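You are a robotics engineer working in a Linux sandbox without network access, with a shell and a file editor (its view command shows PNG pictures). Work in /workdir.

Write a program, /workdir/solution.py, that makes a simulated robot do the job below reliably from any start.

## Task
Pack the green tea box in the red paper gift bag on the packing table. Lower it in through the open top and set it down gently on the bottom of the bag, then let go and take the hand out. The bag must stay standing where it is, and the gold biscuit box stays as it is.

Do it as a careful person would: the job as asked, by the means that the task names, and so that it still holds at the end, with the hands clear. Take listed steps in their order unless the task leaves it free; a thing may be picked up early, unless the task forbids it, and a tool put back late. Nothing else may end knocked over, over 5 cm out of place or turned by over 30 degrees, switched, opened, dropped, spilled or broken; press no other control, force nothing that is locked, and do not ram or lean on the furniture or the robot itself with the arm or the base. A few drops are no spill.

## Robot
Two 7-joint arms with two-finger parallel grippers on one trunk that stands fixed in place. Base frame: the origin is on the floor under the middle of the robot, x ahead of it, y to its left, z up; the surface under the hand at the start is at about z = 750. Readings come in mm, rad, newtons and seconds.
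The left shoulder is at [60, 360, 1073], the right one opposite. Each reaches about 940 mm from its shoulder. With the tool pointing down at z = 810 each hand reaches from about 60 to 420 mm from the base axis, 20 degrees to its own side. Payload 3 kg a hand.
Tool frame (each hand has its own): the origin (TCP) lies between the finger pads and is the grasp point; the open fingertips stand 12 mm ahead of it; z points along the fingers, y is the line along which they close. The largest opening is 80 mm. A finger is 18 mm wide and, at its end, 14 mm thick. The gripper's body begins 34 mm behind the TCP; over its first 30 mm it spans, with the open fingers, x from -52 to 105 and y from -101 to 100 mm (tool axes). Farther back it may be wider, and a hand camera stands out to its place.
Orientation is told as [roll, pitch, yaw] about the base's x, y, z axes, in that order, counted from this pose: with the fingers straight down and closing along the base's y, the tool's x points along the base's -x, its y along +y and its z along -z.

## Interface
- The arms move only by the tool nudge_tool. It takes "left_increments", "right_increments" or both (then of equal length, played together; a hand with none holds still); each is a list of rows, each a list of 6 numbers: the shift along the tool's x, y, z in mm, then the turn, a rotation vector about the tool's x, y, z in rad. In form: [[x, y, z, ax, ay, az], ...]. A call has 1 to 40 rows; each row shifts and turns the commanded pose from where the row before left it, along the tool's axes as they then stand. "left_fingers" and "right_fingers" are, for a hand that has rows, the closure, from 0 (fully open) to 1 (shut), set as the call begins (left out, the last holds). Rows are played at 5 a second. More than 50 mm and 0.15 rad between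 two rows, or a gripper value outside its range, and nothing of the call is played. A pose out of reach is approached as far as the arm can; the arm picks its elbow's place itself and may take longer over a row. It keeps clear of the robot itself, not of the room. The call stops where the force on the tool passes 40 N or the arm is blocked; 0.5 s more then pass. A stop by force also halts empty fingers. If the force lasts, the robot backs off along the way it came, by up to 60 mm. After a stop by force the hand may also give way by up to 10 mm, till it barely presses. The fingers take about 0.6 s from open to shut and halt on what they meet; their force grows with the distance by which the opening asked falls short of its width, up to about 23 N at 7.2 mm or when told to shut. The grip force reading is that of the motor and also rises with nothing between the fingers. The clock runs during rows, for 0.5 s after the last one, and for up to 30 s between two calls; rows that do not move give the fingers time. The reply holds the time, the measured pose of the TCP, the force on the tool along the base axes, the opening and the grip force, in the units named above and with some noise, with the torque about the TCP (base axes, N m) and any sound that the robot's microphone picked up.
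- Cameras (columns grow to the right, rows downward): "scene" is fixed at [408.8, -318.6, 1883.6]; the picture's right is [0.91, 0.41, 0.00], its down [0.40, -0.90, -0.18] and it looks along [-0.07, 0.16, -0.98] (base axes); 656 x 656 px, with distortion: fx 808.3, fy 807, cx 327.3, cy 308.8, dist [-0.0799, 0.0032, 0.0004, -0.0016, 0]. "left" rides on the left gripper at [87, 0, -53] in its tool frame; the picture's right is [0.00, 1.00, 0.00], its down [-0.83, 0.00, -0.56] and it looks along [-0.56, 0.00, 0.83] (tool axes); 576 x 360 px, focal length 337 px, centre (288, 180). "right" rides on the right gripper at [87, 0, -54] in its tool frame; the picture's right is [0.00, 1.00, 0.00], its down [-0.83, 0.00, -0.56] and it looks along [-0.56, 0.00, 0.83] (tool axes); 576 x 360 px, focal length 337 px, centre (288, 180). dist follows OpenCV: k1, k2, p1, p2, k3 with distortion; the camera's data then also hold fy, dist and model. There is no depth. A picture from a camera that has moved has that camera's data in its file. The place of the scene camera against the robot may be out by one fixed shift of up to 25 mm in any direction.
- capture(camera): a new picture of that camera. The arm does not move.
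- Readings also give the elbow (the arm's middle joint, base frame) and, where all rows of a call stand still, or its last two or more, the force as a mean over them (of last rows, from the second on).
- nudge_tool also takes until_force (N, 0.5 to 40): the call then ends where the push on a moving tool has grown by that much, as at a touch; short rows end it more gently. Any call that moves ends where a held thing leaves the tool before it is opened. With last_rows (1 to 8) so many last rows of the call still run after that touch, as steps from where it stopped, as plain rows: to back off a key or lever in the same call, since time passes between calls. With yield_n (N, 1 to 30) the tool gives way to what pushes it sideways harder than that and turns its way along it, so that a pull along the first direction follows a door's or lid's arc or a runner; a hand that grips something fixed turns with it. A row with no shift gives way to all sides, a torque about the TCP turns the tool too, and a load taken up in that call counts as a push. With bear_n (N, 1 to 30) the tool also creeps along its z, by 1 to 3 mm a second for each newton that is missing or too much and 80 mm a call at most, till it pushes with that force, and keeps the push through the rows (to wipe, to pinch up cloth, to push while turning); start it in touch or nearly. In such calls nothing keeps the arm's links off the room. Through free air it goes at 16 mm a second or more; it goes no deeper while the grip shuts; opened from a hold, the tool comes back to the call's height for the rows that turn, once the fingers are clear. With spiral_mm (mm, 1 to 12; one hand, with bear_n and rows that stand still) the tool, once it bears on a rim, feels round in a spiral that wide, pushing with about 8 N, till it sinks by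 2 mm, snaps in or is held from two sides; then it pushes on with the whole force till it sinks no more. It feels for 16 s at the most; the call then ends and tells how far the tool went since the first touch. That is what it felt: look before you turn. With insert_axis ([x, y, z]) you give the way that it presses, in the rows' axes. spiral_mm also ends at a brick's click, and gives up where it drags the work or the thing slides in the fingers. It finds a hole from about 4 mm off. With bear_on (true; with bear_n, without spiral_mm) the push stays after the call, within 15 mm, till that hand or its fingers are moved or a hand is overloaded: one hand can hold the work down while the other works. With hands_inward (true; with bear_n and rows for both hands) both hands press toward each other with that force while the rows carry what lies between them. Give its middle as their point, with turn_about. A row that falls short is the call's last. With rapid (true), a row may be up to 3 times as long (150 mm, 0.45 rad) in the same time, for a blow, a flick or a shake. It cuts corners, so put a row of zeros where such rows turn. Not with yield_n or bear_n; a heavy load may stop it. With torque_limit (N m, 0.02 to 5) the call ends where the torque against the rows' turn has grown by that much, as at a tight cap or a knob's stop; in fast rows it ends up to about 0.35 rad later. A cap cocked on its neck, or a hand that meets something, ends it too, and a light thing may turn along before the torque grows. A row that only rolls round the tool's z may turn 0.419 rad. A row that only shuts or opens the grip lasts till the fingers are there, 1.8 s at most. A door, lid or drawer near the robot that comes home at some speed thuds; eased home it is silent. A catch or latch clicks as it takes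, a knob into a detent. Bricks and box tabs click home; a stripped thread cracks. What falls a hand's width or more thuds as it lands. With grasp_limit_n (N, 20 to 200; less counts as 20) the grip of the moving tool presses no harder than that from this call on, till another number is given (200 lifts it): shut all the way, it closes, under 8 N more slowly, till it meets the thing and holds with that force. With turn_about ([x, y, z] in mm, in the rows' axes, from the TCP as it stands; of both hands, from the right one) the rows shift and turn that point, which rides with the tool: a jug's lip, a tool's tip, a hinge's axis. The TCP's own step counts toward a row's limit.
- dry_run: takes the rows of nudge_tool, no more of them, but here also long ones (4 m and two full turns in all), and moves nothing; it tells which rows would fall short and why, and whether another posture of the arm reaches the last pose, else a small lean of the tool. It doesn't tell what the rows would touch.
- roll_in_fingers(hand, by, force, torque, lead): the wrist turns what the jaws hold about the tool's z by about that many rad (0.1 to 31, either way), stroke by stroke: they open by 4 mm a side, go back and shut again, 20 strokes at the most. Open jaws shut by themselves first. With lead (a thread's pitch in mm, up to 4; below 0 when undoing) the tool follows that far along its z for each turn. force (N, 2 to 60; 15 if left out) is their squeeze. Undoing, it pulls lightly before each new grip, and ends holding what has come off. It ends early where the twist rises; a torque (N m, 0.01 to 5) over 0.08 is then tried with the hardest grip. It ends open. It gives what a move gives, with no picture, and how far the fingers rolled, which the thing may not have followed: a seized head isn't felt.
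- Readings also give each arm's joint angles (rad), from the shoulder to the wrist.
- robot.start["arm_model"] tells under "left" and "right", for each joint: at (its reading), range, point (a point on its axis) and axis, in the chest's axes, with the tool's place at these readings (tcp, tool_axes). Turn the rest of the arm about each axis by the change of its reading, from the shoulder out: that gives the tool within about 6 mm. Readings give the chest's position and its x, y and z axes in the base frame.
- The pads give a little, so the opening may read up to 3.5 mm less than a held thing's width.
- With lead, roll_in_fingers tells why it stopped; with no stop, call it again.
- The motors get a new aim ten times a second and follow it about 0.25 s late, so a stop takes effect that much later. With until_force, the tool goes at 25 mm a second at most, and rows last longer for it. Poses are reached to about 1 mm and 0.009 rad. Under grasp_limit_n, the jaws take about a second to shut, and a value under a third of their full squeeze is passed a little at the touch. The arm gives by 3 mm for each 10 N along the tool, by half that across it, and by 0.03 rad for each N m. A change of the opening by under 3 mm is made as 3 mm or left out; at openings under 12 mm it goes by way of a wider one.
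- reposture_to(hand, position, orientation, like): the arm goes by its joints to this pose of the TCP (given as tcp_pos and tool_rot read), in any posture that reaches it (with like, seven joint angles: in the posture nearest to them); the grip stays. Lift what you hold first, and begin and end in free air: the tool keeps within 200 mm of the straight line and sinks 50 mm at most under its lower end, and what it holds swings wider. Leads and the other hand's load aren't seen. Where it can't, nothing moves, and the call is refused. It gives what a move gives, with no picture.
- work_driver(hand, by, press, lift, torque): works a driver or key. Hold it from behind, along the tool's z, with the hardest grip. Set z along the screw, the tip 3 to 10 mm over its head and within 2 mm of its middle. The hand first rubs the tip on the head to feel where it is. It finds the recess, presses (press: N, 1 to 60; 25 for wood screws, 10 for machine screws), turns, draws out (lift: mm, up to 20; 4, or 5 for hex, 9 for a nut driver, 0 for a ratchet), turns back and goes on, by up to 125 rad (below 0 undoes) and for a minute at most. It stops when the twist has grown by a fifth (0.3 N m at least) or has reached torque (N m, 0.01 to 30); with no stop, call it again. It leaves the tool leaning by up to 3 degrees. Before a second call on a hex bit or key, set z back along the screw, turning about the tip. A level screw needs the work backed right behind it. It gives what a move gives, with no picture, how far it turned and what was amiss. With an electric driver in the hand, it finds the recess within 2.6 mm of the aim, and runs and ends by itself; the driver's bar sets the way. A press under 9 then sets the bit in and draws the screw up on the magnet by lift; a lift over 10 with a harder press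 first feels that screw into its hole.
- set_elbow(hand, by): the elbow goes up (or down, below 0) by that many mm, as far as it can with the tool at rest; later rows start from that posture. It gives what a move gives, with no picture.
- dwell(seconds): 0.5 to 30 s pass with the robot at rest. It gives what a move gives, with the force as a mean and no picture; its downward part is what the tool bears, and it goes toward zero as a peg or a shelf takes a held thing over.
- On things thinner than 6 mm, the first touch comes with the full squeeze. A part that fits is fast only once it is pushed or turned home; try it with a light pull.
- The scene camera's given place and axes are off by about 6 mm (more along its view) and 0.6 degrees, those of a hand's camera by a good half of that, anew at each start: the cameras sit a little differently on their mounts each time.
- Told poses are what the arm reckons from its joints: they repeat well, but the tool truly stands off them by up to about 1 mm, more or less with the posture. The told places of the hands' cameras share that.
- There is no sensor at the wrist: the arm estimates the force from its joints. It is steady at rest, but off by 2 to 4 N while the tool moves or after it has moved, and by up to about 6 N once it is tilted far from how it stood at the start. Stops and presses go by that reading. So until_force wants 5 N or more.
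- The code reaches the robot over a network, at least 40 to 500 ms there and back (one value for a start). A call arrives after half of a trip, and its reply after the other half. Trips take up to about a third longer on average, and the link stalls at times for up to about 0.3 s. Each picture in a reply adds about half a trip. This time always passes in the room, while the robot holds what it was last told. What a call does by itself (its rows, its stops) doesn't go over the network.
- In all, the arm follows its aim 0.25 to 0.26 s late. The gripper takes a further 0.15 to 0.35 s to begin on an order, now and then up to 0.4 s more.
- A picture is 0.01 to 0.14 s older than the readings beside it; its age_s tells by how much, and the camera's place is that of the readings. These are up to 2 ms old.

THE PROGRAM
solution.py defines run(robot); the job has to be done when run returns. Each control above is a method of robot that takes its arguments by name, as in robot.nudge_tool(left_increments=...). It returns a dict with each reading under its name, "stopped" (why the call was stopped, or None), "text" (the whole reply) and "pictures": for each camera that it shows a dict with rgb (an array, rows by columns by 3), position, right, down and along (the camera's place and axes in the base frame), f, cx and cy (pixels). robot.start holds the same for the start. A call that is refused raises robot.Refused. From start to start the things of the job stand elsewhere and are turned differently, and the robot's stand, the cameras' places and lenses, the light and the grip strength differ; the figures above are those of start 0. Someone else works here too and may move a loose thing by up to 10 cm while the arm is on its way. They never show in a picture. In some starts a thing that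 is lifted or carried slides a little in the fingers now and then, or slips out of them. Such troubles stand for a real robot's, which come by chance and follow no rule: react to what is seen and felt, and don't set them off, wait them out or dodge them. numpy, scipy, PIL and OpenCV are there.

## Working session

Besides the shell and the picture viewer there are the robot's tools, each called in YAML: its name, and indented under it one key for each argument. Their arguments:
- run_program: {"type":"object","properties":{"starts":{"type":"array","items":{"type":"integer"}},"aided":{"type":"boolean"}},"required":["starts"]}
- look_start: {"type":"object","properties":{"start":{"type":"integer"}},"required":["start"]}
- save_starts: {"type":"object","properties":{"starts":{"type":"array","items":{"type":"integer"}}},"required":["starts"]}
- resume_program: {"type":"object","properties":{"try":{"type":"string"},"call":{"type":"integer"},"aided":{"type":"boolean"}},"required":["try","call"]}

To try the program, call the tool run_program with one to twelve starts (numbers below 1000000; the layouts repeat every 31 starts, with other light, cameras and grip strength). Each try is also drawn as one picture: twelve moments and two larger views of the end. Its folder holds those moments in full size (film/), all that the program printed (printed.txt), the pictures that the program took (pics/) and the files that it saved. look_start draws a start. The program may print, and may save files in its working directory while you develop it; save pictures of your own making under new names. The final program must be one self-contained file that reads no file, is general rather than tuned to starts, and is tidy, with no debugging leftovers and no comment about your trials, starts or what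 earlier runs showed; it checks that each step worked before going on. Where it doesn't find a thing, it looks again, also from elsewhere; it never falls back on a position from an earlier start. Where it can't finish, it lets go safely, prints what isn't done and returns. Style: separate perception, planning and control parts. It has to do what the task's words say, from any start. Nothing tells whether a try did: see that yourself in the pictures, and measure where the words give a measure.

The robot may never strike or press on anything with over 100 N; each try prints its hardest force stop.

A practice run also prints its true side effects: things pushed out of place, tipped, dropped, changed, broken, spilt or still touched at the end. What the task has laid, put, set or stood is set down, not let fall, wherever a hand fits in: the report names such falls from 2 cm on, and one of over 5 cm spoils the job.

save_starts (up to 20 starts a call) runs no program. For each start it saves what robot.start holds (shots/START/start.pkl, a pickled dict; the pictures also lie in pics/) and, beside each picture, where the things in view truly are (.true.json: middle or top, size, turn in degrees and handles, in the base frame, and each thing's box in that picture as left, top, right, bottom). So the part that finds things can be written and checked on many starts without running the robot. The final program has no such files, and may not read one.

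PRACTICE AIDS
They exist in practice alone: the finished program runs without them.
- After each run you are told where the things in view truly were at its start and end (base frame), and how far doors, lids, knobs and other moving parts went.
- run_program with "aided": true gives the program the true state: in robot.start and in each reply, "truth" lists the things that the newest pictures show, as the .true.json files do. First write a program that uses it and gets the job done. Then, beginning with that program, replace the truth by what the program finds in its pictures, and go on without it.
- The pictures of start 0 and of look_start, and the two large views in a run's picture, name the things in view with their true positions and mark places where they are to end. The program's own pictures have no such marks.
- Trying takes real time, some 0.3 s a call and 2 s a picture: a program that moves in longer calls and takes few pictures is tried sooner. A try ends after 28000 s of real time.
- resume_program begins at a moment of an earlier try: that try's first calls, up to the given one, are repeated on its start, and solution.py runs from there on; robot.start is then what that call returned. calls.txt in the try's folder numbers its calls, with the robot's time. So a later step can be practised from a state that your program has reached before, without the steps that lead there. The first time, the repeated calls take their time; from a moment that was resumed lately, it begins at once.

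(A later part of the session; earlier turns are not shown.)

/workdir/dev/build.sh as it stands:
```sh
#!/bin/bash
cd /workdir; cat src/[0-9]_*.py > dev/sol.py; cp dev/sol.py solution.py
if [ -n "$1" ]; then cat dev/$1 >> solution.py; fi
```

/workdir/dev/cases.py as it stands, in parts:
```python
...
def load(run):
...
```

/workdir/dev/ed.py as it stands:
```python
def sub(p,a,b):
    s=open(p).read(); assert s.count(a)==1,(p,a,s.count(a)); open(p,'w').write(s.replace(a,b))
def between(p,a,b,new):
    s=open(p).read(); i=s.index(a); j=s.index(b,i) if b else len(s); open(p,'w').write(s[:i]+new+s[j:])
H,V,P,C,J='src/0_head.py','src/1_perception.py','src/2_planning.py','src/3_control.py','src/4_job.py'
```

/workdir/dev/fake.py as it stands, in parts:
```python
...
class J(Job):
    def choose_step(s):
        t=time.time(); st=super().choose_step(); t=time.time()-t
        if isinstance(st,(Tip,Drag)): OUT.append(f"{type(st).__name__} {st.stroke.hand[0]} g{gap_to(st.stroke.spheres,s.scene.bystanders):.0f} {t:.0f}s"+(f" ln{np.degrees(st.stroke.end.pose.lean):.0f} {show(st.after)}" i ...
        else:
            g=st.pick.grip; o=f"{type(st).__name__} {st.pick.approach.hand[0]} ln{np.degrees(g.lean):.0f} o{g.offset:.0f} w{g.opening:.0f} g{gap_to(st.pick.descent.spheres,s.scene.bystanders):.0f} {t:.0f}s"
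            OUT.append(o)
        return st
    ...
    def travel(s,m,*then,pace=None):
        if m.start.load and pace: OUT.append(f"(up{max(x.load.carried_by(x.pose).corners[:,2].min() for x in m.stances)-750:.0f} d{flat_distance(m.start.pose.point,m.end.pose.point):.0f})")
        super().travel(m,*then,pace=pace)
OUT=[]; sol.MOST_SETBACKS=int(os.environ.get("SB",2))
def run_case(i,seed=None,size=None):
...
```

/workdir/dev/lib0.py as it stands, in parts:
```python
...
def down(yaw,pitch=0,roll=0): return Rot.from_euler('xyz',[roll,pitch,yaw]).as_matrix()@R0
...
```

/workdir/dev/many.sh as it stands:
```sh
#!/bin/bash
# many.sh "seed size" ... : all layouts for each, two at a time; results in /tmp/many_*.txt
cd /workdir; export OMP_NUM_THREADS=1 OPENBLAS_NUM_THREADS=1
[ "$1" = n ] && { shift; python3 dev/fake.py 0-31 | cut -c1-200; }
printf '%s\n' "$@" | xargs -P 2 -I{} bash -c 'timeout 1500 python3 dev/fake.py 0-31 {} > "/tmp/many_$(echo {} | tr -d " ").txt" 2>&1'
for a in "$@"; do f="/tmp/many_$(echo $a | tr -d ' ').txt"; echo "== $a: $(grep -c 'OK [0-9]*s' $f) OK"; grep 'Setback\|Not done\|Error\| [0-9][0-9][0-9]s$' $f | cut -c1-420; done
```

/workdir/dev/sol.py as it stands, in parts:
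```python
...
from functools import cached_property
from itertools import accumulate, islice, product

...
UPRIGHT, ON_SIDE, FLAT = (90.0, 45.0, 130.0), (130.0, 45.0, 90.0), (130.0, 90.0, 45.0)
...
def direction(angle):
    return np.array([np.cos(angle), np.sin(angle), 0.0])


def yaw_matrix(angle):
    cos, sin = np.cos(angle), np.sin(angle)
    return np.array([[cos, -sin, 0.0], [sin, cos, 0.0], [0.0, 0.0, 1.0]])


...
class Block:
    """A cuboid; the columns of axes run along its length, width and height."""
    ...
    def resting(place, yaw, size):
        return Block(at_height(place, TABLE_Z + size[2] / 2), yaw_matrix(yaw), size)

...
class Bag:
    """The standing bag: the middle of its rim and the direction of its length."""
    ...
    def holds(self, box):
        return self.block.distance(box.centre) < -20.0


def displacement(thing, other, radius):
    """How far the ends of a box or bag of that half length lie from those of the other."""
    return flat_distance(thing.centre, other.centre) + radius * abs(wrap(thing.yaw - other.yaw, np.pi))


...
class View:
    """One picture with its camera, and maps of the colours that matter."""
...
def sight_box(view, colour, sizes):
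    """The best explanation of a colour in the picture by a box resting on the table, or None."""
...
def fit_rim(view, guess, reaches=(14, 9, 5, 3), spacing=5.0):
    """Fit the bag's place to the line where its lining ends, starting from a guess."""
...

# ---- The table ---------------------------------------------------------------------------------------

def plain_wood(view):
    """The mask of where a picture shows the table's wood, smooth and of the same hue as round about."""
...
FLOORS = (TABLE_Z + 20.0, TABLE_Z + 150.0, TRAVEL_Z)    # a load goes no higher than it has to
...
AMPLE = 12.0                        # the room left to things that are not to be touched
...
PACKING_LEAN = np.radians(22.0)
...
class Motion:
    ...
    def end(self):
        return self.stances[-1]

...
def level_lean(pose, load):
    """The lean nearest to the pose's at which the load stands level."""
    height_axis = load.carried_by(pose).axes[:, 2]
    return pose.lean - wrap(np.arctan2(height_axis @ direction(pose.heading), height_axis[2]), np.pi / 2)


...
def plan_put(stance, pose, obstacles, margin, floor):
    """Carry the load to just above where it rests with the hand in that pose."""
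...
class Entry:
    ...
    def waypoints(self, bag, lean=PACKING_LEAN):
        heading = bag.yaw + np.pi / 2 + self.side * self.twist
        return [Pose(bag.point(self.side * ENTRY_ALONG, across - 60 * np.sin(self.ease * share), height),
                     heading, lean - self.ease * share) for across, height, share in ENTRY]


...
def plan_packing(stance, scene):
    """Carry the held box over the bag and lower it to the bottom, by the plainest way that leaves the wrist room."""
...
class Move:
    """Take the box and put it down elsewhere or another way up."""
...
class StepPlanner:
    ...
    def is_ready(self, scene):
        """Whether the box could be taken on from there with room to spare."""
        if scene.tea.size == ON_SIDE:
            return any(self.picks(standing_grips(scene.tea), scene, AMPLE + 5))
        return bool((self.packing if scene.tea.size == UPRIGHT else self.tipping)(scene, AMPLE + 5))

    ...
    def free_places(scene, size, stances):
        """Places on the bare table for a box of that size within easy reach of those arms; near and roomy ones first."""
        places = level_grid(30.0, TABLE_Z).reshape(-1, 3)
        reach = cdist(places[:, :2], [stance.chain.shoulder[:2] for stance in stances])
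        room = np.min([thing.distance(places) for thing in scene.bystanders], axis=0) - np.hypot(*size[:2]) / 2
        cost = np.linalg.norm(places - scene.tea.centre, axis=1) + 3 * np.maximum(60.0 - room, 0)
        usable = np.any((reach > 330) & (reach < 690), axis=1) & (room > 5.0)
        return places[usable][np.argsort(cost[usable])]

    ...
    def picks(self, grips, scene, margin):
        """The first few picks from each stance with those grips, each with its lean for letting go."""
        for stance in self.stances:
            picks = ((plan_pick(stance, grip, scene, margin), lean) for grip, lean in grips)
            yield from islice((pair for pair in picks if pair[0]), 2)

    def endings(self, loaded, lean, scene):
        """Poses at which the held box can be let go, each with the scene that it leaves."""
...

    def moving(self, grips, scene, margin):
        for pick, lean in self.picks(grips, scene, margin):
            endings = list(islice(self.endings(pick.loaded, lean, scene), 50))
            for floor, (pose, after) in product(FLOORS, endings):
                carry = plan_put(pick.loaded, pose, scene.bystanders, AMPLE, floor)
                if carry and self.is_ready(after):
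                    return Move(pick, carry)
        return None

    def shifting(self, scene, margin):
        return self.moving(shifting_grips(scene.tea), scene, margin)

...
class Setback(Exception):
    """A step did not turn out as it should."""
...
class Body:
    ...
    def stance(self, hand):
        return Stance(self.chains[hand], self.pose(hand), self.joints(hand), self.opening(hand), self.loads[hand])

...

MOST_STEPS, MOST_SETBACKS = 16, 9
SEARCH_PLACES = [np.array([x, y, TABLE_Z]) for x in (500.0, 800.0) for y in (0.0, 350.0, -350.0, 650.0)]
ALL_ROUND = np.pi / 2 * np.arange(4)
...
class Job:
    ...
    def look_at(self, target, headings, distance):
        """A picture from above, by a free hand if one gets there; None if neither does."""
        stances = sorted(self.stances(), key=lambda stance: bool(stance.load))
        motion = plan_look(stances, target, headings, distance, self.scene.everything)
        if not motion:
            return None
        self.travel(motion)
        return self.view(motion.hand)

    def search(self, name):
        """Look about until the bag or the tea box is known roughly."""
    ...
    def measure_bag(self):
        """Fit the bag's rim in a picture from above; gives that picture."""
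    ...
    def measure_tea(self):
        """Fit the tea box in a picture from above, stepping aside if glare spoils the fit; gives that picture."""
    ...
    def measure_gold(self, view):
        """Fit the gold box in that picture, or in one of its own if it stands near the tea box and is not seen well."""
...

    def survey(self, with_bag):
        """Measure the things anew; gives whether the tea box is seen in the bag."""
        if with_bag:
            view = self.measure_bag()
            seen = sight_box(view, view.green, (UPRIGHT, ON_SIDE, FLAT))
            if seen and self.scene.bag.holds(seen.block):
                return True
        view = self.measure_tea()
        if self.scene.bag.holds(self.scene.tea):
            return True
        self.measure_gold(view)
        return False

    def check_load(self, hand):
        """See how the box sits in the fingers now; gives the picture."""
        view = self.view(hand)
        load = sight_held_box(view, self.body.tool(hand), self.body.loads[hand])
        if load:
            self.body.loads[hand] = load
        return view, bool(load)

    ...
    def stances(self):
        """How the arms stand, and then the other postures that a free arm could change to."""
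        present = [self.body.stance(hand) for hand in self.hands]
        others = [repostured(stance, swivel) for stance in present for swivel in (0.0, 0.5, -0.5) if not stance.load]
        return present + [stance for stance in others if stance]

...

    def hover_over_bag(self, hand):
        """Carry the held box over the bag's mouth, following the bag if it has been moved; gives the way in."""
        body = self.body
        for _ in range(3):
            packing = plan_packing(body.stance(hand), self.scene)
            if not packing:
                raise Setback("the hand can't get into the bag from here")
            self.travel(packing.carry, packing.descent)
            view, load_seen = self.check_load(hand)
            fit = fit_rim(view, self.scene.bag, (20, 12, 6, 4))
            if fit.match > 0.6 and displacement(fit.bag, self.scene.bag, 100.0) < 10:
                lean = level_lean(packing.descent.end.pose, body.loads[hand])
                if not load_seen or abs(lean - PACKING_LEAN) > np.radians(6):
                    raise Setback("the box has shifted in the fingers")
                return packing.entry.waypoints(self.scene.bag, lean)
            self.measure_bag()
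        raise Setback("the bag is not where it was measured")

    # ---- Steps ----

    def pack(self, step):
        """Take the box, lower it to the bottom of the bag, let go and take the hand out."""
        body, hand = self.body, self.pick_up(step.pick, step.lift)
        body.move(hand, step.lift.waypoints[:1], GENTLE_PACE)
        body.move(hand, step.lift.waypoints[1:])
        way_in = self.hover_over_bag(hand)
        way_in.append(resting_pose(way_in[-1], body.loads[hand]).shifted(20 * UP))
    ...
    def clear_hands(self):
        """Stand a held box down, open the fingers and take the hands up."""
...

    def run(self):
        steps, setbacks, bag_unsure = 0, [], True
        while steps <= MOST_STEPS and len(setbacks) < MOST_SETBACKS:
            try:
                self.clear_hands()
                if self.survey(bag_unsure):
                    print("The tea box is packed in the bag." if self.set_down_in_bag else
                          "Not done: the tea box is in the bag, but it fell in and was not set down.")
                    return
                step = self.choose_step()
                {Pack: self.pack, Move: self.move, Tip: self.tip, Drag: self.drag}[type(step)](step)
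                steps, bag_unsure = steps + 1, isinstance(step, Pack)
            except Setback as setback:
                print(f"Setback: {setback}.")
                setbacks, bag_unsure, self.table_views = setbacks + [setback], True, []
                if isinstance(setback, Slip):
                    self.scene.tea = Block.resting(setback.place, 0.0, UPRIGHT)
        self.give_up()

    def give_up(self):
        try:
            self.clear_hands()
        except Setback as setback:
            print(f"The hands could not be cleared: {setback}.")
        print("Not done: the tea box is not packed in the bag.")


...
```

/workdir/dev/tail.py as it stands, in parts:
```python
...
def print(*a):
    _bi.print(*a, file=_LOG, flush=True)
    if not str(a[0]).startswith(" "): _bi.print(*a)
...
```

View /workdir/dev/m.png

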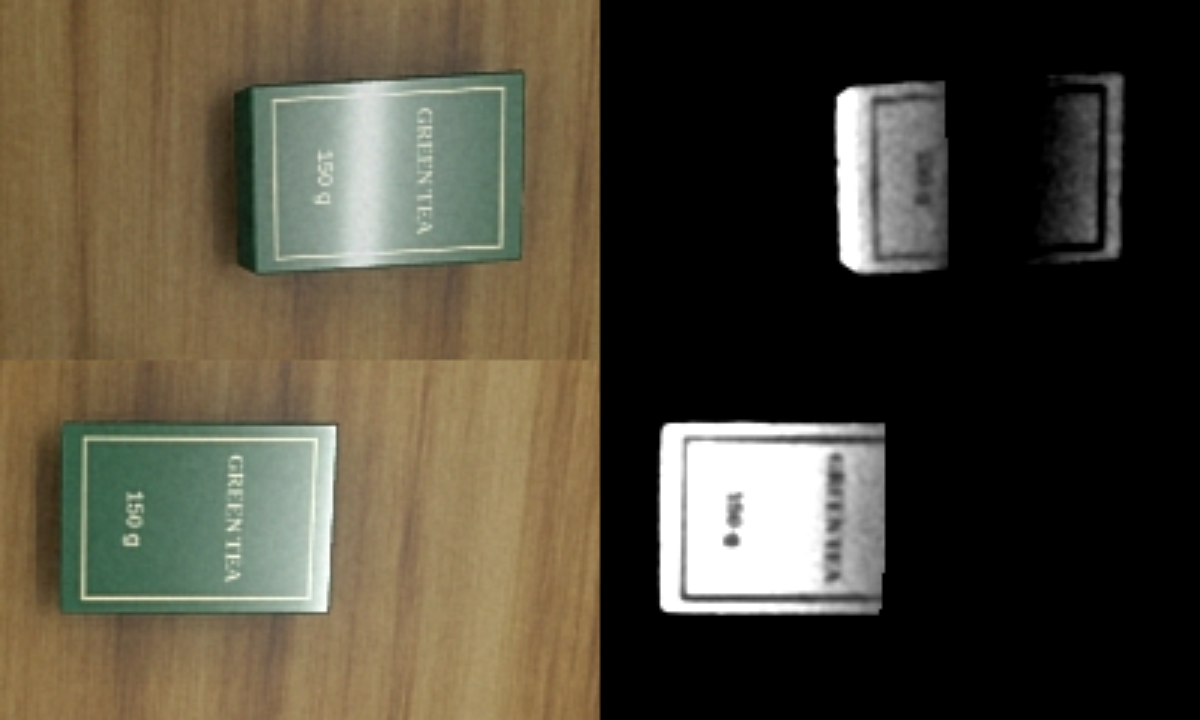

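View /workdir/dev/m2.png

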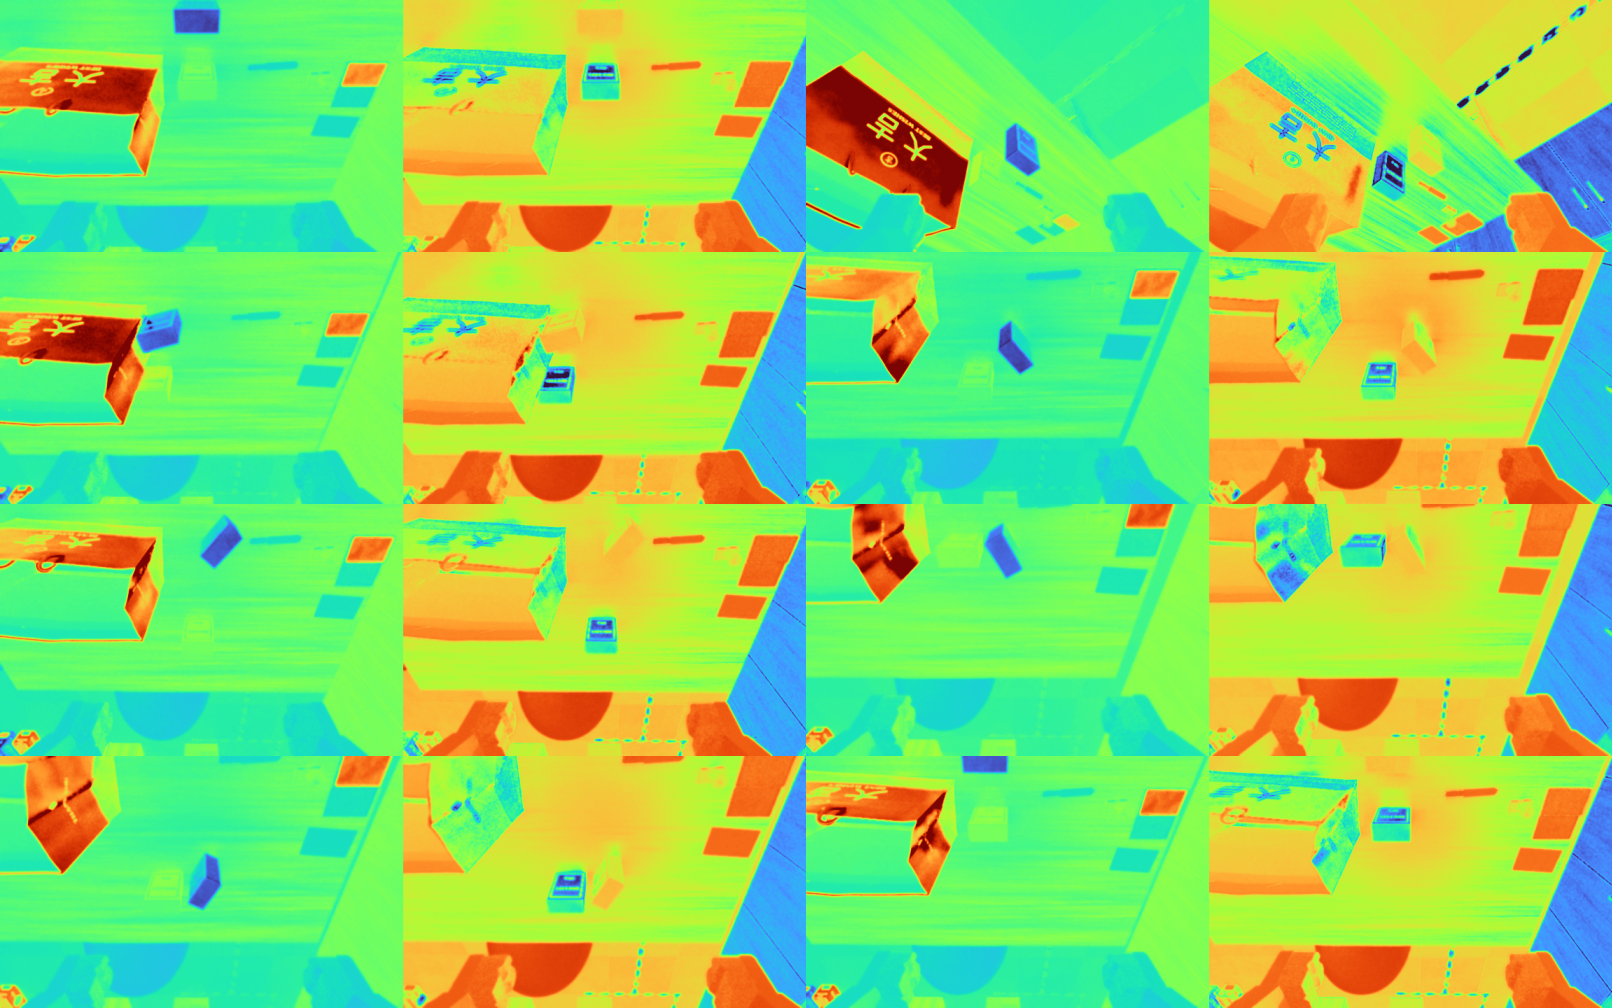

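```bash
cd /workdir; cat > dev/story.py <<'E'
import pickle, cv2, numpy as np, re, sys
run=sys.argv[1]
P=pickle.load(open(f'runs/{run}/pics.pkl','rb'))
sel=[]; last=cur=0
for l in open(f'runs/{run}/log.txt'):
    m=re.match(r'  pic(\d+)',l)
    if m: cur=int(m[1])
    if 'sight_box: tea' in l and 'True' in l: last=cur
    if re.match('Pack|Move|Tip|Drag',l): sel.append((last,l[:11]))
ims=[]
for i,t in sel:
    im=cv2.resize(P[i]['rgb'],(320,200),interpolation=cv2.INTER_AREA).copy(); cv2.putText(im,f'{i} {t}',(4,190),0,0.6,(255,255,255),2); ims.append(im)
while len(ims)%5: ims.append(ims[0]*0)
cv2.imwrite('dev/m.png',cv2.cvtColor(np.vstack([np.hstack(ims[k:k+5]) for k in range(0,len(ims),5)]),cv2.COLOR_RGB2BGR))
E
python3 dev/story.py 043_start131; python3 - <<'E'
import pickle,cv2,numpy as np
P=pickle.load(open('runs/043_start128/pics.pkl','rb'))
cv2.imwrite('dev/m2.png',cv2.cvtColor(np.hstack([P[4]['rgb'],P[5]['rgb']]),cv2.COLOR_RGB2BGR))
E
```

```text
(no output)
```

View /workdir/dev/m.png

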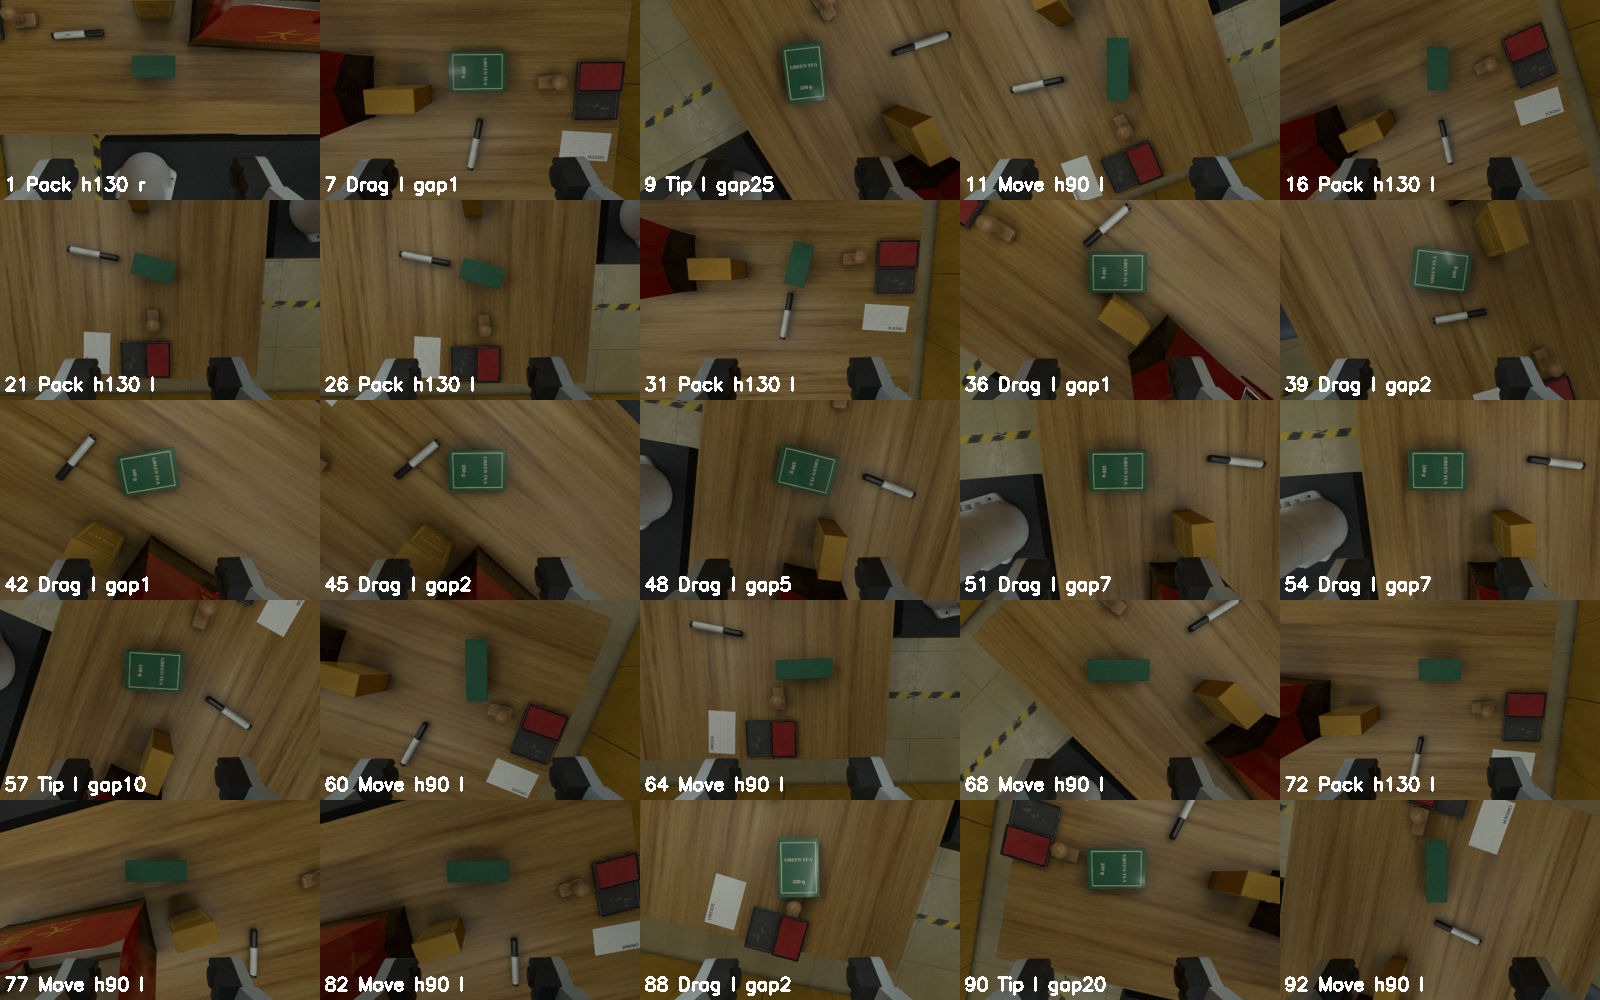

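View /workdir/dev/m2.png

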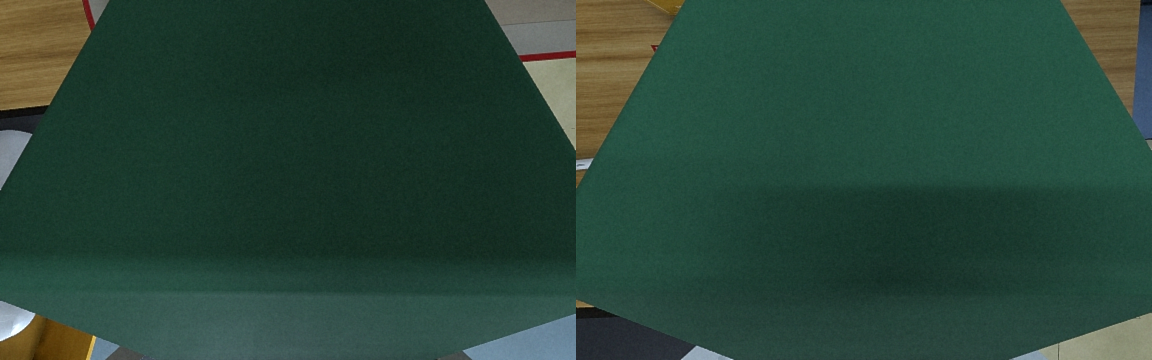

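```bash
cd /workdir; grep -h -A1 "sight_held_box" runs/04[0-3]*/log.txt | grep fit_rim | sed 's/.*m\([01]\)/m\1/' | sort | uniq -c | sort -k3,3V | awk '{printf "%s | ", $0}'; cat > dev/t_hov.py <<'E'
import sys,re; sys.path.insert(0,'dev')
from cases import *
for run in sorted(glob.glob('runs/04[0-3]*')):
    if not os.path.exists(run+'/pics.pkl'): continue
    L=open(run+'/log.txt').read().split('\n'); P=None; bag=None; M={}; k=0
    for i,l in enumerate(L):
        m=re.search(r'fit_rim: \[(.*?)\] y(\S+) m(\S+) len(\d+)',l)
        if m and int(m[4])>600:
            c=np.array(m[1].split(),float); y=np.radians(float(m[2])); y=y if direction(y+np.pi/2)@c>0 else y-np.pi; bag=Bag(c,y)
        m=re.search(r'fit_mount: \[(.*?)\]',l)
        if m and k<2: M[('right','left')[k]]=np.array(m[1].split()+[0,0,0],float); k+=1
        if 'fit_rim' in l and 'sight_held' in L[i-1]:
            P=P or pickle.load(open(run+'/pics.pkl','rb')); n=int(re.search(r'pic(\d+)',L[i-2])[1]); p=P[n]
            v=View(p,True,M[p['cam']]); out=[]
            for sh in ((0,0,0),(20,0,0),(0,20,0),(0,-20,0),(-20,0,0),(0,60,0),(60,0,0),(-60,0,0)):
                b=Bag(bag.centre+yaw_matrix(bag.yaw)@sh,bag.yaw); f=fit_rim(v,b,(20,12,6,4),1.5)
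                out.append(f"m{f.match:.2f} l{f.length:3.0f} e{f.ends:2.0f} d{displacement(f.bag,b,100):2.0f}")
            print(run[5:],n,' | '.join(out))
E
echo; python3 dev/t_hov.py; head -3 runs/043_start128/log.txt; python3 -c "
import pickle; print(list(pickle.load(open('shots/0/start.pkl','rb'))['pictures']))"
```

```text
      3 m0.00 len0 ends0 |       1 m1.00 len50 ends0 |       1 m1.00 len50 ends15 |       1 m1.00 len70 ends30 |       1 m1.00 len70 ends35 |       1 m0.57 len80 ends30 |       1 m1.00 len80 ends20 |       1 m1.00 len85 ends15 |       1 m0.95 len95 ends45 |       1 m1.00 len95 ends35 |       1 m1.00 len100 ends40 |       1 m0.96 len110 ends35 |       1 m0.96 len110 ends45 |       1 m1.00 len110 ends35 |       1 m0.96 len115 ends50 |       3 m0.96 len115 ends45 |       1 m0.92 len120 ends45 |       1 m1.00 len120 ends50 |       3 m0.96 len120 ends45 |       1 m0.93 len125 ends50 |       1 m0.96 len125 ends45 |       1 m1.00 len125 ends55 |       1 m0.96 len130 ends45 |       1 m0.96 len130 ends55 |       2 m0.96 len130 ends50 |       1 m0.93 len135 ends50 |       1 m0.93 len140 ends50 |       1 m0.93 len140 ends55 |       1 m0.97 len140 ends50 |       2 m0.94 len150 ends50 |       1 m1.00 len160 ends75 | 
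040_start11 18 m0.96 l120 e46 d 3 | m0.45 l 74 e 0 d 2 | m0.34 l 40 e28 d14 | m0.98 l120 e46 d20 | m0.94 l 74 e 0 d14 | m0.00 l  0 e 0 d 0 | m0.43 l 74 e 0 d28 | m0.96 l 74 e 0 d 7
040_start13 15 m0.94 l135 e51 d 5 | m0.94 l 72 e 0 d18 | m0.94 l132 e50 d17 | m0.35 l 54 e54 d 4 | m0.94 l135 e51 d24 | m0.00 l  0 e 0 d 0 | m0.94 l 74 e 0 d16 | m0.57 l111 e 2 d14
040_start15 16 m0.95 l118 e52 d 2 | m0.97 l 58 e 2 d25 | m0.36 l 42 e33 d11 | m0.44 l 57 e57 d 7 | m1.00 l 57 e 0 d 5 | m0.00 l  0 e 0 d 0 | m1.00 l 57 e 0 d 6 | m0.69 l111 e 2 d15
040_start16 14 m1.00 l 84 e20 d 5 | m1.00 l 64 e 0 d 9 | m0.25 l 21 e18 d 9 | m0.00 l  0 e 0 d 0 | m1.00 l 90 e24 d25 | m0.00 l  0 e 0 d 0 | m1.00 l 64 e 0 d16 | m0.46 l 64 e 0 d20
040_start18 22 m0.94 l153 e52 d 2 | m0.60 l 80 e 0 d 8 | m0.26 l 38 e32 d13 | m0.33 l 56 e54 d 9 | m0.94 l153 e52 d21 | m0.00 l  0 e 0 d 0 | m0.95 l 81 e 0 d25 | m0.49 l104 e 0 d13
040_start19 25 m0.99 l122 e45 d 3 | m0.86 l 72 e 0 d13 | m0.27 l 30 e21 d14 | m0.94 l116 e45 d24 | m0.52 l 78 e 0 d39 | m0.00 l  0 e 0 d 0 | m1.00 l 72 e 0 d14 | m0.52 l 84 e 3 d21
040_start2 15 m0.93 l138 e51 d 4 | m0.93 l 80 e 0 d15 | m0.26 l 36 e28 d15 | m0.34 l 54 e54 d 4 | m0.71 l130 e 2 d78 | m0.00 l  0 e 0 d 0 | m0.92 l 81 e 0 d29 | m0.68 l135 e 2 d15
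040_start21 18 m0.97 l132 e45 d 3 | m0.55 l 87 e 0 d 5 | m0.32 l 42 e33 d 9 | m0.97 l132 e45 d18 | m0.89 l 87 e 0 d12 | m0.00 l  0 e 0 d 0 | m0.52 l 88 e 0 d29 | m0.95 l 87 e 0 d31
040_start25 14 m0.93 l132 e52 d 2 | m0.55 l 87 e 0 d 7 | m0.33 l 44 e34 d 9 | m0.47 l 63 e62 d 8 | m0.82 l 76 e 0 d11 | m0.00 l  0 e 0 d 0 | m0.52 l 84 e 0 d26 | m0.95 l 78 e 0 d10
040_start28 16 m1.00 l 99 e38 d 4 | m0.48 l 62 e 0 d 4 | m0.30 l 30 e21 d21 | m1.00 l 99 e38 d17 | m1.00 l 63 e 2 d12 | m0.00 l  0 e 0 d 0 | m0.42 l 62 e 0 d22 | m1.00 l 62 e 0 d 2
040_start7 64 m0.95 l108 e46 d 3 | m1.00 l 58 e 0 d 4 | m0.35 l 36 e22 d17 | m0.32 l 33 e21 d49 | m0.45 l 64 e 0 d14 | m0.00 l  0 e 0 d 0 | m1.00 l 58 e 0 d 6 | m0.37 l 63 e 0 d12
040_start9 20 m1.00 l 70 e32 d 6 | m0.77 l 40 e 0 d 6 | m0.75 l 22 e22 d12 | m0.45 l 30 e30 d 6 | m0.38 l 40 e 0 d 2 | m0.00 l  0 e 0 d 0 | m1.00 l 40 e 0 d 6 | m0.33 l 39 e 0 d15
042_start105 12 m0.97 l 51 e 0 d 7 | m1.00 l 51 e 0 d 9 | m0.00 l  0 e 0 d 0 | m0.00 l  0 e 0 d 0 | m0.77 l 51 e 0 d 3 | m0.00 l  0 e 0 d 0 | m1.00 l 51 e 0 d 6 | m0.67 l 52 e 0 d 6
042_start107 4 m1.00 l 70 e33 d 5 | m1.00 l 39 e 0 d 7 | m0.41 l 27 e26 d17 | m1.00 l 72 e34 d16 | m1.00 l 70 e33 d22 | m0.00 l  0 e 0 d 0 | m1.00 l 38 e 0 d 3 | m0.33 l 39 e 0 d15
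042_start110 40 m0.94 l153 e54 d 3 | m0.62 l 80 e 0 d12 | m0.27 l 39 e32 d14 | m0.34 l 58 e58 d 7 | m0.94 l153 e54 d23 | m0.00 l  0 e 0 d 0 | m0.79 l 81 e 0 d28 | m0.49 l104 e 0 d19
042_start113 5 m0.97 l105 e34 d 5 | m0.98 l 72 e 0 d13 | m0.35 l 38 e26 d16 | m0.97 l108 e38 d22 | m0.50 l 82 e 2 d66 | m0.00 l  0 e 0 d 0 | m0.96 l 72 e 0 d10 | m0.51 l 86 e 2 d19
042_start115 22 m0.63 l 92 e30 d12 | m0.62 l 90 e30 d17 | m0.94 l 94 e56 d33 | m0.62 l 92 e28 d19 | m0.71 l 56 e 2 d36 | m0.00 l  0 e 0 d 0 | m0.26 l 46 e 0 d19 | m0.68 l 51 e 0 d14
042_start115 28 m0.97 l126 e46 d 3 | m0.48 l 82 e 0 d 2 | m0.28 l 34 e24 d16 | m0.49 l 69 e54 d21 | m0.98 l 70 e 0 d 6 | m0.00 l  0 e 0 d 0 | m0.48 l 82 e 0 d23 | m0.98 l 72 e 0 d10
042_start116 5 m1.00 l122 e52 d 3 | m0.92 l 70 e 0 d12 | m0.31 l 36 e30 d11 | m0.43 l 51 e51 d20 | m1.00 l122 e51 d23 | m0.00 l  0 e 0 d 0 | m1.00 l 69 e 0 d 4 | m0.39 l 70 e 0 d19
042_start117 9 m0.95 l117 e44 d 3 | m0.85 l 69 e 0 d10 | m0.28 l 32 e24 d12 | m0.24 l 27 e21 d47 | m0.52 l 74 e 0 d15 | m0.00 l  0 e 0 d 0 | m1.00 l 69 e 0 d 6 | m0.43 l 75 e 0 d12
042_start119 5 m0.96 l128 e46 d 6 | m0.96 l 70 e 0 d 9 | m0.96 l128 e46 d16 | m0.39 l 56 e56 d11 | m0.47 l 84 e 0 d26 | m0.00 l  0 e 0 d 0 | m0.98 l 72 e 0 d14 | m0.48 l 84 e 0 d14
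042_start120 5 m0.95 l120 e45 d 3 | m1.00 l 56 e 0 d 7 | m0.28 l 32 e24 d10 | m0.40 l 54 e54 d17 | m0.95 l120 e45 d18 | m0.00 l  0 e 0 d 0 | m1.00 l 56 e 0 d 8 | m0.52 l 86 e 0 d29
042_start122 4 m0.95 l114 e45 d 6 | m0.68 l 63 e 0 d11 | m0.95 l114 e45 d16 | m0.42 l 52 e52 d13 | m0.46 l 74 e 0 d34 | m0.00 l  0 e 0 d 0 | m0.98 l 62 e 0 d13 | m0.44 l 72 e 0 d 7
042_start123 21 m0.96 l117 e48 d 3 | m1.00 l 56 e 0 d 6 | m0.27 l 30 e24 d15 | m0.96 l117 e48 d22 | m0.96 l117 e48 d22 | m0.00 l  0 e 0 d 0 | m1.00 l 56 e 0 d 7 | m0.50 l 72 e 0 d50
042_start94 4 m1.00 l164 e78 d 4 | m0.44 l 86 e 0 d 7 | m0.45 l 72 e69 d16 | m1.00 l164 e78 d21 | m0.89 l 86 e 0 d12 | m0.30 l 27 e 4 d20 | m0.25 l 68 e 0 d13 | m1.00 l 86 e 0 d 3
043_start124 5 m0.96 l130 e51 d 3 | m0.72 l 64 e 0 d10 | m0.31 l 33 e30 d 8 | m0.96 l129 e51 d17 | m0.96 l129 e51 d20 | m0.00 l  0 e 0 d 0 | m1.00 l 64 e 0 d 2 | m0.45 l 82 e 0 d16
043_start125 4 m1.00 l117 e50 d 1 | m1.00 l117 e50 d21 | m0.00 l  0 e 0 d 0 | m0.23 l 57 e 2 d68 | m0.85 l 68 e 0 d 3 | m0.27 l 18 e 4 d22 | m0.24 l 58 e 0 d14 | m1.00 l 68 e 0 d11
043_start126 28 m0.92 l138 e57 d 2 | m0.50 l 88 e 0 d12 | m0.30 l 40 e30 d16 | m0.92 l138 e57 d22 | m0.89 l 72 e 0 d16 | m0.00 l  0 e 0 d 0 | m0.45 l 87 e 0 d27 | m0.94 l 74 e 0 d12
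043_start127 4 m0.96 l 99 e45 d 2 | m1.00 l 42 e 0 d 5 | m0.41 l 38 e38 d 8 | m0.35 l 33 e33 d 8 | m0.96 l 98 e45 d22 | m0.00 l  0 e 0 d 0 | m1.00 l 42 e 0 d 6 | m0.38 l 57 e 0 d11
043_start128 4 m1.00 l 36 e 8 d 5 | m1.00 l 28 e 0 d 4 | m0.00 l  0 e 0 d 0 | m1.00 l 36 e 8 d19 | m1.00 l 39 e10 d24 | m0.00 l  0 e 0 d 0 | m1.00 l 28 e 0 d 4 | m0.37 l 27 e 0 d22
043_start128 10 m1.00 l 38 e 8 d 8 | m1.00 l 30 e 0 d 5 | m0.90 l 39 e 9 d43 | m1.00 l 38 e 8 d22 | m0.42 l 30 e 0 d 3 | m0.00 l  0 e 0 d 0 | m1.00 l 28 e 0 d 4 | m0.41 l 28 e 0 d20
043_start128 16 m1.00 l 34 e 6 d 7 | m1.00 l 28 e 0 d 4 | m1.00 l 38 e 6 d21 | m1.00 l 38 e 9 d22 | m0.42 l 28 e 0 d 3 | m0.00 l  0 e 0 d 0 | m1.00 l 28 e 0 d 4 | m0.40 l 28 e 0 d20
043_start128 27 m1.00 l 48 e14 d 5 | m1.00 l 34 e 0 d 4 | m0.00 l  0 e 0 d 0 | m0.00 l  0 e 0 d 0 | m0.43 l 34 e 0 d 3 | m0.00 l  0 e 0 d 0 | m1.00 l 34 e 0 d 6 | m0.38 l 33 e 0 d19
043_start129 4 m0.97 l129 e56 d 5 | m0.80 l 74 e 0 d15 | m0.35 l 44 e32 d14 | m0.40 l 52 e52 d17 | m0.52 l 99 e 3 d64 | m0.00 l  0 e 0 d 0 | m0.94 l 74 e 0 d12 | m0.55 l102 e 3 d18
043_start130 9 m0.94 l126 e51 d 3 | m0.89 l 75 e 0 d14 | m0.33 l 40 e27 d15 | m0.40 l 54 e54 d 7 | m0.57 l 90 e 2 d82 | m0.00 l  0 e 0 d 0 | m0.96 l 75 e 0 d13 | m0.59 l100 e 2 d17
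043_start132 5 m1.00 l 80 e15 d 5 | m1.00 l 64 e 0 d11 | m0.22 l 18 e15 d 9 | m1.00 l 80 e15 d20 | m0.63 l 64 e 0 d 3 | m0.00 l  0 e 0 d 0 | m1.00 l 64 e 0 d 2 | m0.50 l 64 e 0 d22
043_start133 10 m0.97 l134 e50 d 8 | m0.95 l 86 e 0 d11 | m0.28 l 36 e27 d14 | m0.97 l134 e50 d22 | m0.40 l 81 e 2 d60 | m0.00 l  0 e 0 d 0 | m0.93 l 84 e 0 d16 | m0.42 l 87 e 2 d21
043_start134 4 m1.00 l104 e42 d 3 | m0.95 l 62 e 0 d12 | m0.33 l 33 e24 d14 | m0.43 l 42 e42 d 6 | m0.47 l 62 e 0 d 5 | m0.00 l  0 e 0 d 0 | m1.00 l 60 e 0 d 6 | m0.48 l 70 e 2 d18
043_start135 14 m0.96 l116 e36 d 3 | m0.90 l 80 e 0 d 6 | m0.32 l 38 e34 d 8 | m0.96 l111 e33 d22 | m0.96 l114 e34 d23 | m0.00 l  0 e 0 d 0 | m0.95 l 80 e 0 d30 | m0.53 l 82 e 3 d19
    fit_mount: [-1.2  0.8  4.6]
    fit_mount: [-2.2  1.9 -0.1]
    sight_box: tea [446.5 -11.  815. ] y-41.0 m0.61 True
['scene', 'right', 'left']
```

```bash
cd /workdir; python3 - <<'E'
import sys; sys.path.insert(0,'dev')
from ed import *
sub(H,"from itertools import accumulate, islice, product","from itertools import accumulate, islice, product, tee")
between(P,"    def moving(self","    def shifting(self",'''    def moving(self, grips, scene, margin):
        choices = ((pick, *ending) for pick, lean in self.picks(grips, scene, margin)
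                   for ending in islice(self.endings(pick.loaded, lean, scene), 50))
        for floor, same_choices in zip(FLOORS, tee(choices, len(FLOORS))):
            for pick, pose, after in same_choices:
                carry = plan_put(pick.loaded, pose, scene.bystanders, AMPLE, floor)
                if carry and self.is_ready(after):
                    return Move(pick, carry)
        return None

''')
sub(P,'''        cost = np.linalg.norm(places - scene.tea.centre, axis=1) + 3 * np.maximum(60.0 - room, 0)
        usable = np.any((reach > 330) & (reach < 690), axis=1) & (room > 5.0)
''','''        cost = np.linalg.norm(places - scene.tea.centre, axis=1) + np.interp(room, (0.0, 60.0, 130.0), (270.0, 90.0, 0.0))
        usable = np.any((reach > 330) & (reach < 690), axis=1) & (room > 5.0)
''')
sub(J,'''MOST_STEPS, MOST_SETBACKS = 16, 9
''','''MOST_ROUNDS, MOST_SETBACKS_IN_A_ROW = 60, 6
''')
sub(J,'''        stances = sorted(self.stances(), key=lambda stance: bool(stance.load))
''','''        stances = [stance for stance in self.stances() if not stance.load]
''')
sub(J,'''"""A picture from above, by a free hand if one gets there; None if neither does."""''','''"""A picture from above by a free hand; None if none gets there."""''')
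between(J,"    def survey(self","    def check_load(",'''    def survey(self):
        """Measure the things anew; gives whether the tea box is seen in the bag."""
        view = self.measure_bag()
        seen = sight_box(view, view.green, (UPRIGHT, ON_SIDE, FLAT))
        if seen and self.scene.bag.holds(seen.block):
            return True
        view = self.measure_tea()
        if self.scene.bag.holds(self.scene.tea):
            return True
        self.measure_gold(view)
        return False

''')
between(J,"    def hover_over_bag(","    # ---- Steps",'''    def hover_over_bag(self, hand):
        """Carry the held box over the bag's mouth, following the bag if it has been moved; gives the way in.

        The box hides most of the rim from this hand's camera; where that leaves doubt, the free hand looks.
        """
        body, bag_steady = self.body, False
        for _ in range(3):
            bag, packing = self.scene.bag, plan_packing(body.stance(hand), self.scene)
            if not packing:
                raise Setback("the hand can't get into the bag from here")
            self.travel(packing.carry, packing.descent)
            view, load_seen = self.check_load(hand)
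            lean = level_lean(packing.descent.end.pose, body.loads[hand])
            if not load_seen or abs(lean - PACKING_LEAN) > np.radians(6):
                raise Setback("the box has shifted in the fingers")
            if bag_steady or shows_in_place(view, bag):
                return packing.entry.waypoints(bag, lean)
            self.measure_bag()
            bag_steady = displacement(self.scene.bag, bag, 100.0) < 10
        raise Setback("the bag is not where it was measured")

''')
between(J,"    def run(self):","    def give_up(",'''    def run(self):
        setbacks = 0
        for _ in range(MOST_ROUNDS):
            try:
                self.clear_hands()
                if self.survey():
                    print("The tea box is packed in the bag." if self.set_down_in_bag else
                          "Not done: the tea box is in the bag, but it fell in and was not set down.")
                    return
                step = self.choose_step()
                {Pack: self.pack, Move: self.move, Tip: self.tip, Drag: self.drag}[type(step)](step)
                setbacks = 0
            except Slip as slip:
                print(f"Setback: {slip}.")
                self.scene.tea, self.table_views = Block.resting(slip.place, 0.0, UPRIGHT), []
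            except Setback as setback:
                print(f"Setback: {setback}.")
                setbacks, self.table_views = setbacks + 1, []
                if setbacks == MOST_SETBACKS_IN_A_ROW:
                    break
        self.give_up()

''')
sub(V,'''

# ---- The table ---''','''

def shows_in_place(view, bag):
    """Whether the little of the rim that a close picture shows, a piece of an end among it, lies where it should."""
    fit = fit_rim(view, bag, (20, 12, 6, 4), 1.5)
    return fit.match > 0.85 and fit.ends > 5 and displacement(fit.bag, bag, 100.0) < 10


# ---- The table ---''')
E
sed -i 's/sol.MOST_SETBACKS=/sol.MOST_SETBACKS_IN_A_ROW=/' dev/fake.py; bash dev/build.sh tail.py; (time bash dev/many.sh n "1 f" "1 s") 2>&1 | cut -c1-330
```

```text
 0 [333. -70.] y-90 h130: Pack r ln22 o28 w70 g32 0s | OK 0s
 1 [813. 361.] y45 h130: rep0.6 | Pack l ln22 o28 w70 g39 0s | OK 0s
 2 [ 479. -167.] y-75 h130: Move r ln-50 o18 w70 g39 1s | (up20 d75) | Pack r ln22 o28 w70 g20 0s | OK 1s
 3 [629. 339.] y38 h130: Pack l ln22 o28 w70 g39 0s | OK 0s
 4 [454. -18.] y-41 h130: Pack r ln22 o28 w70 g37 0s | OK 0s
 5 [559. 332.] y30 h130: Pack l ln22 o28 w70 g23 0s | OK 1s
 6 [746.  35.] y-29 h130: Move r ln-20 o0 w70 g32 0s | (up20 d140) | Pack r ln22 o28 w70 g68 0s | OK 1s
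 7 [378. 330.] y-90 h130: Pack r ln22 o28 w70 g17 0s | OK 1s
 8 [397. -20.] y-90 h130: Pack r ln22 o28 w70 g28 0s | OK 0s
 9 [638. 140.] y-45 h130: Move r ln0 o0 w70 g87 1s | (up20 d77) | Pack r ln22 o28 w70 g27 0s | OK 1s
10 [731. 359.] y-70 h130: Pack l ln22 o28 w70 g17 0s | OK 0s
11 [ 453. -154.] y70 h130: Move r ln-35 o18 w70 g15 0s | (up20 d105) | Pack r ln22 o28 w70 g65 0s | OK 1s
12 [470. -90.] y86 h130: Move r ln-20 o18 w54 g1 1s | (up20 d117) | Pack r ln22 o28 w70 g50 0s | OK 2s
13 [634.  85.] y37 h130: Pack r ln22 o28 w70 g36 0s | OK 0s
14 [480.  -5.] y32 h130: Pack r ln22 o28 w70 g68 0s | OK 0s
15 [582.  55.] y-56 h130: Pack r ln22 o28 w70 g83 0s | OK 0s
16 [584. 335.] y15 h130: Pack l ln22 o28 w54 g12 0s | OK 0s
17 [589. -96.] y69 h130: Move r ln-20 o18 w70 g13 1s | (up20 d77) | Pack r ln22 o28 w70 g54 0s | rep0.1 | OK 1s
18 [567.  50.] y-25 h130: Pack r ln22 o28 w70 g44 0s | OK 0s
19 [493. 326.] y-70 h130: Move l ln-35 o0 w70 g39 0s | (up20 d34) | Pack l ln22 o28 w70 g24 0s | OK 1s
20 [ 319. -120.] y-90 h130: Pack r ln22 o28 w70 g40 0s | rep0.3 | OK 1s
21 [566. 319.] y16 h130: Pack l ln22 o28 w70 g60 0s | OK 1s
22 [632.   4.] y43 h130: Pack r ln22 o28 w70 g28 0s | OK 0s
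23 [591. 124.] y88 h130: Pack r ln22 o28 w70 g51 0s | OK 0s
24 [515. 140.] y67 h130: Move l ln20 o0 w54 g9 0s | (up20 d150) | Pack r ln22 o28 w70 g43 0s | OK 1s
25 [356. 330.] y-90 h130: Pack r ln22 o28 w70 g27 0s | OK 1s
26 [331. -70.] y-90 h130: Pack r ln22 o28 w70 g32 0s | OK 0s
27 [ 314. -120.] y-90 h130: Pack r ln22 o28 w70 g46 0s | rep0.2 | OK 1s
28 [538. 642.] y-83 h130: Pack l ln22 o28 w70 g21 0s | OK 0s
29 [593. -32.] y65 h130: Pack r ln22 o28 w70 g21 0s | rep0.3 | OK 0s
30 [524. -60.] y-26 h130: Move r ln0 o-35 w70 g13 1s | (up20 d45) | Pack r ln22 o28 w70 g19 0s | OK 1s
== 1 f: 30 OK
 1 [959. 332.] y-34 h45: rep0.6 | Setback: no arm finds a way to take the box into the bag. | Setback: no arm finds a way to take the box into the bag. | Not done: the tea box is not packed in the bag. 5s
== 1 s: 30 OK
20 [ 394. -277.] y82 h90: Setback: no arm finds a way to take the box into the bag. | Setback: no arm finds a way to take the box into the bag. | Not done: the tea box is not packed in the bag. 188s

real	6m22.465s
user	8m26.848s
sys	0m6.893s
```

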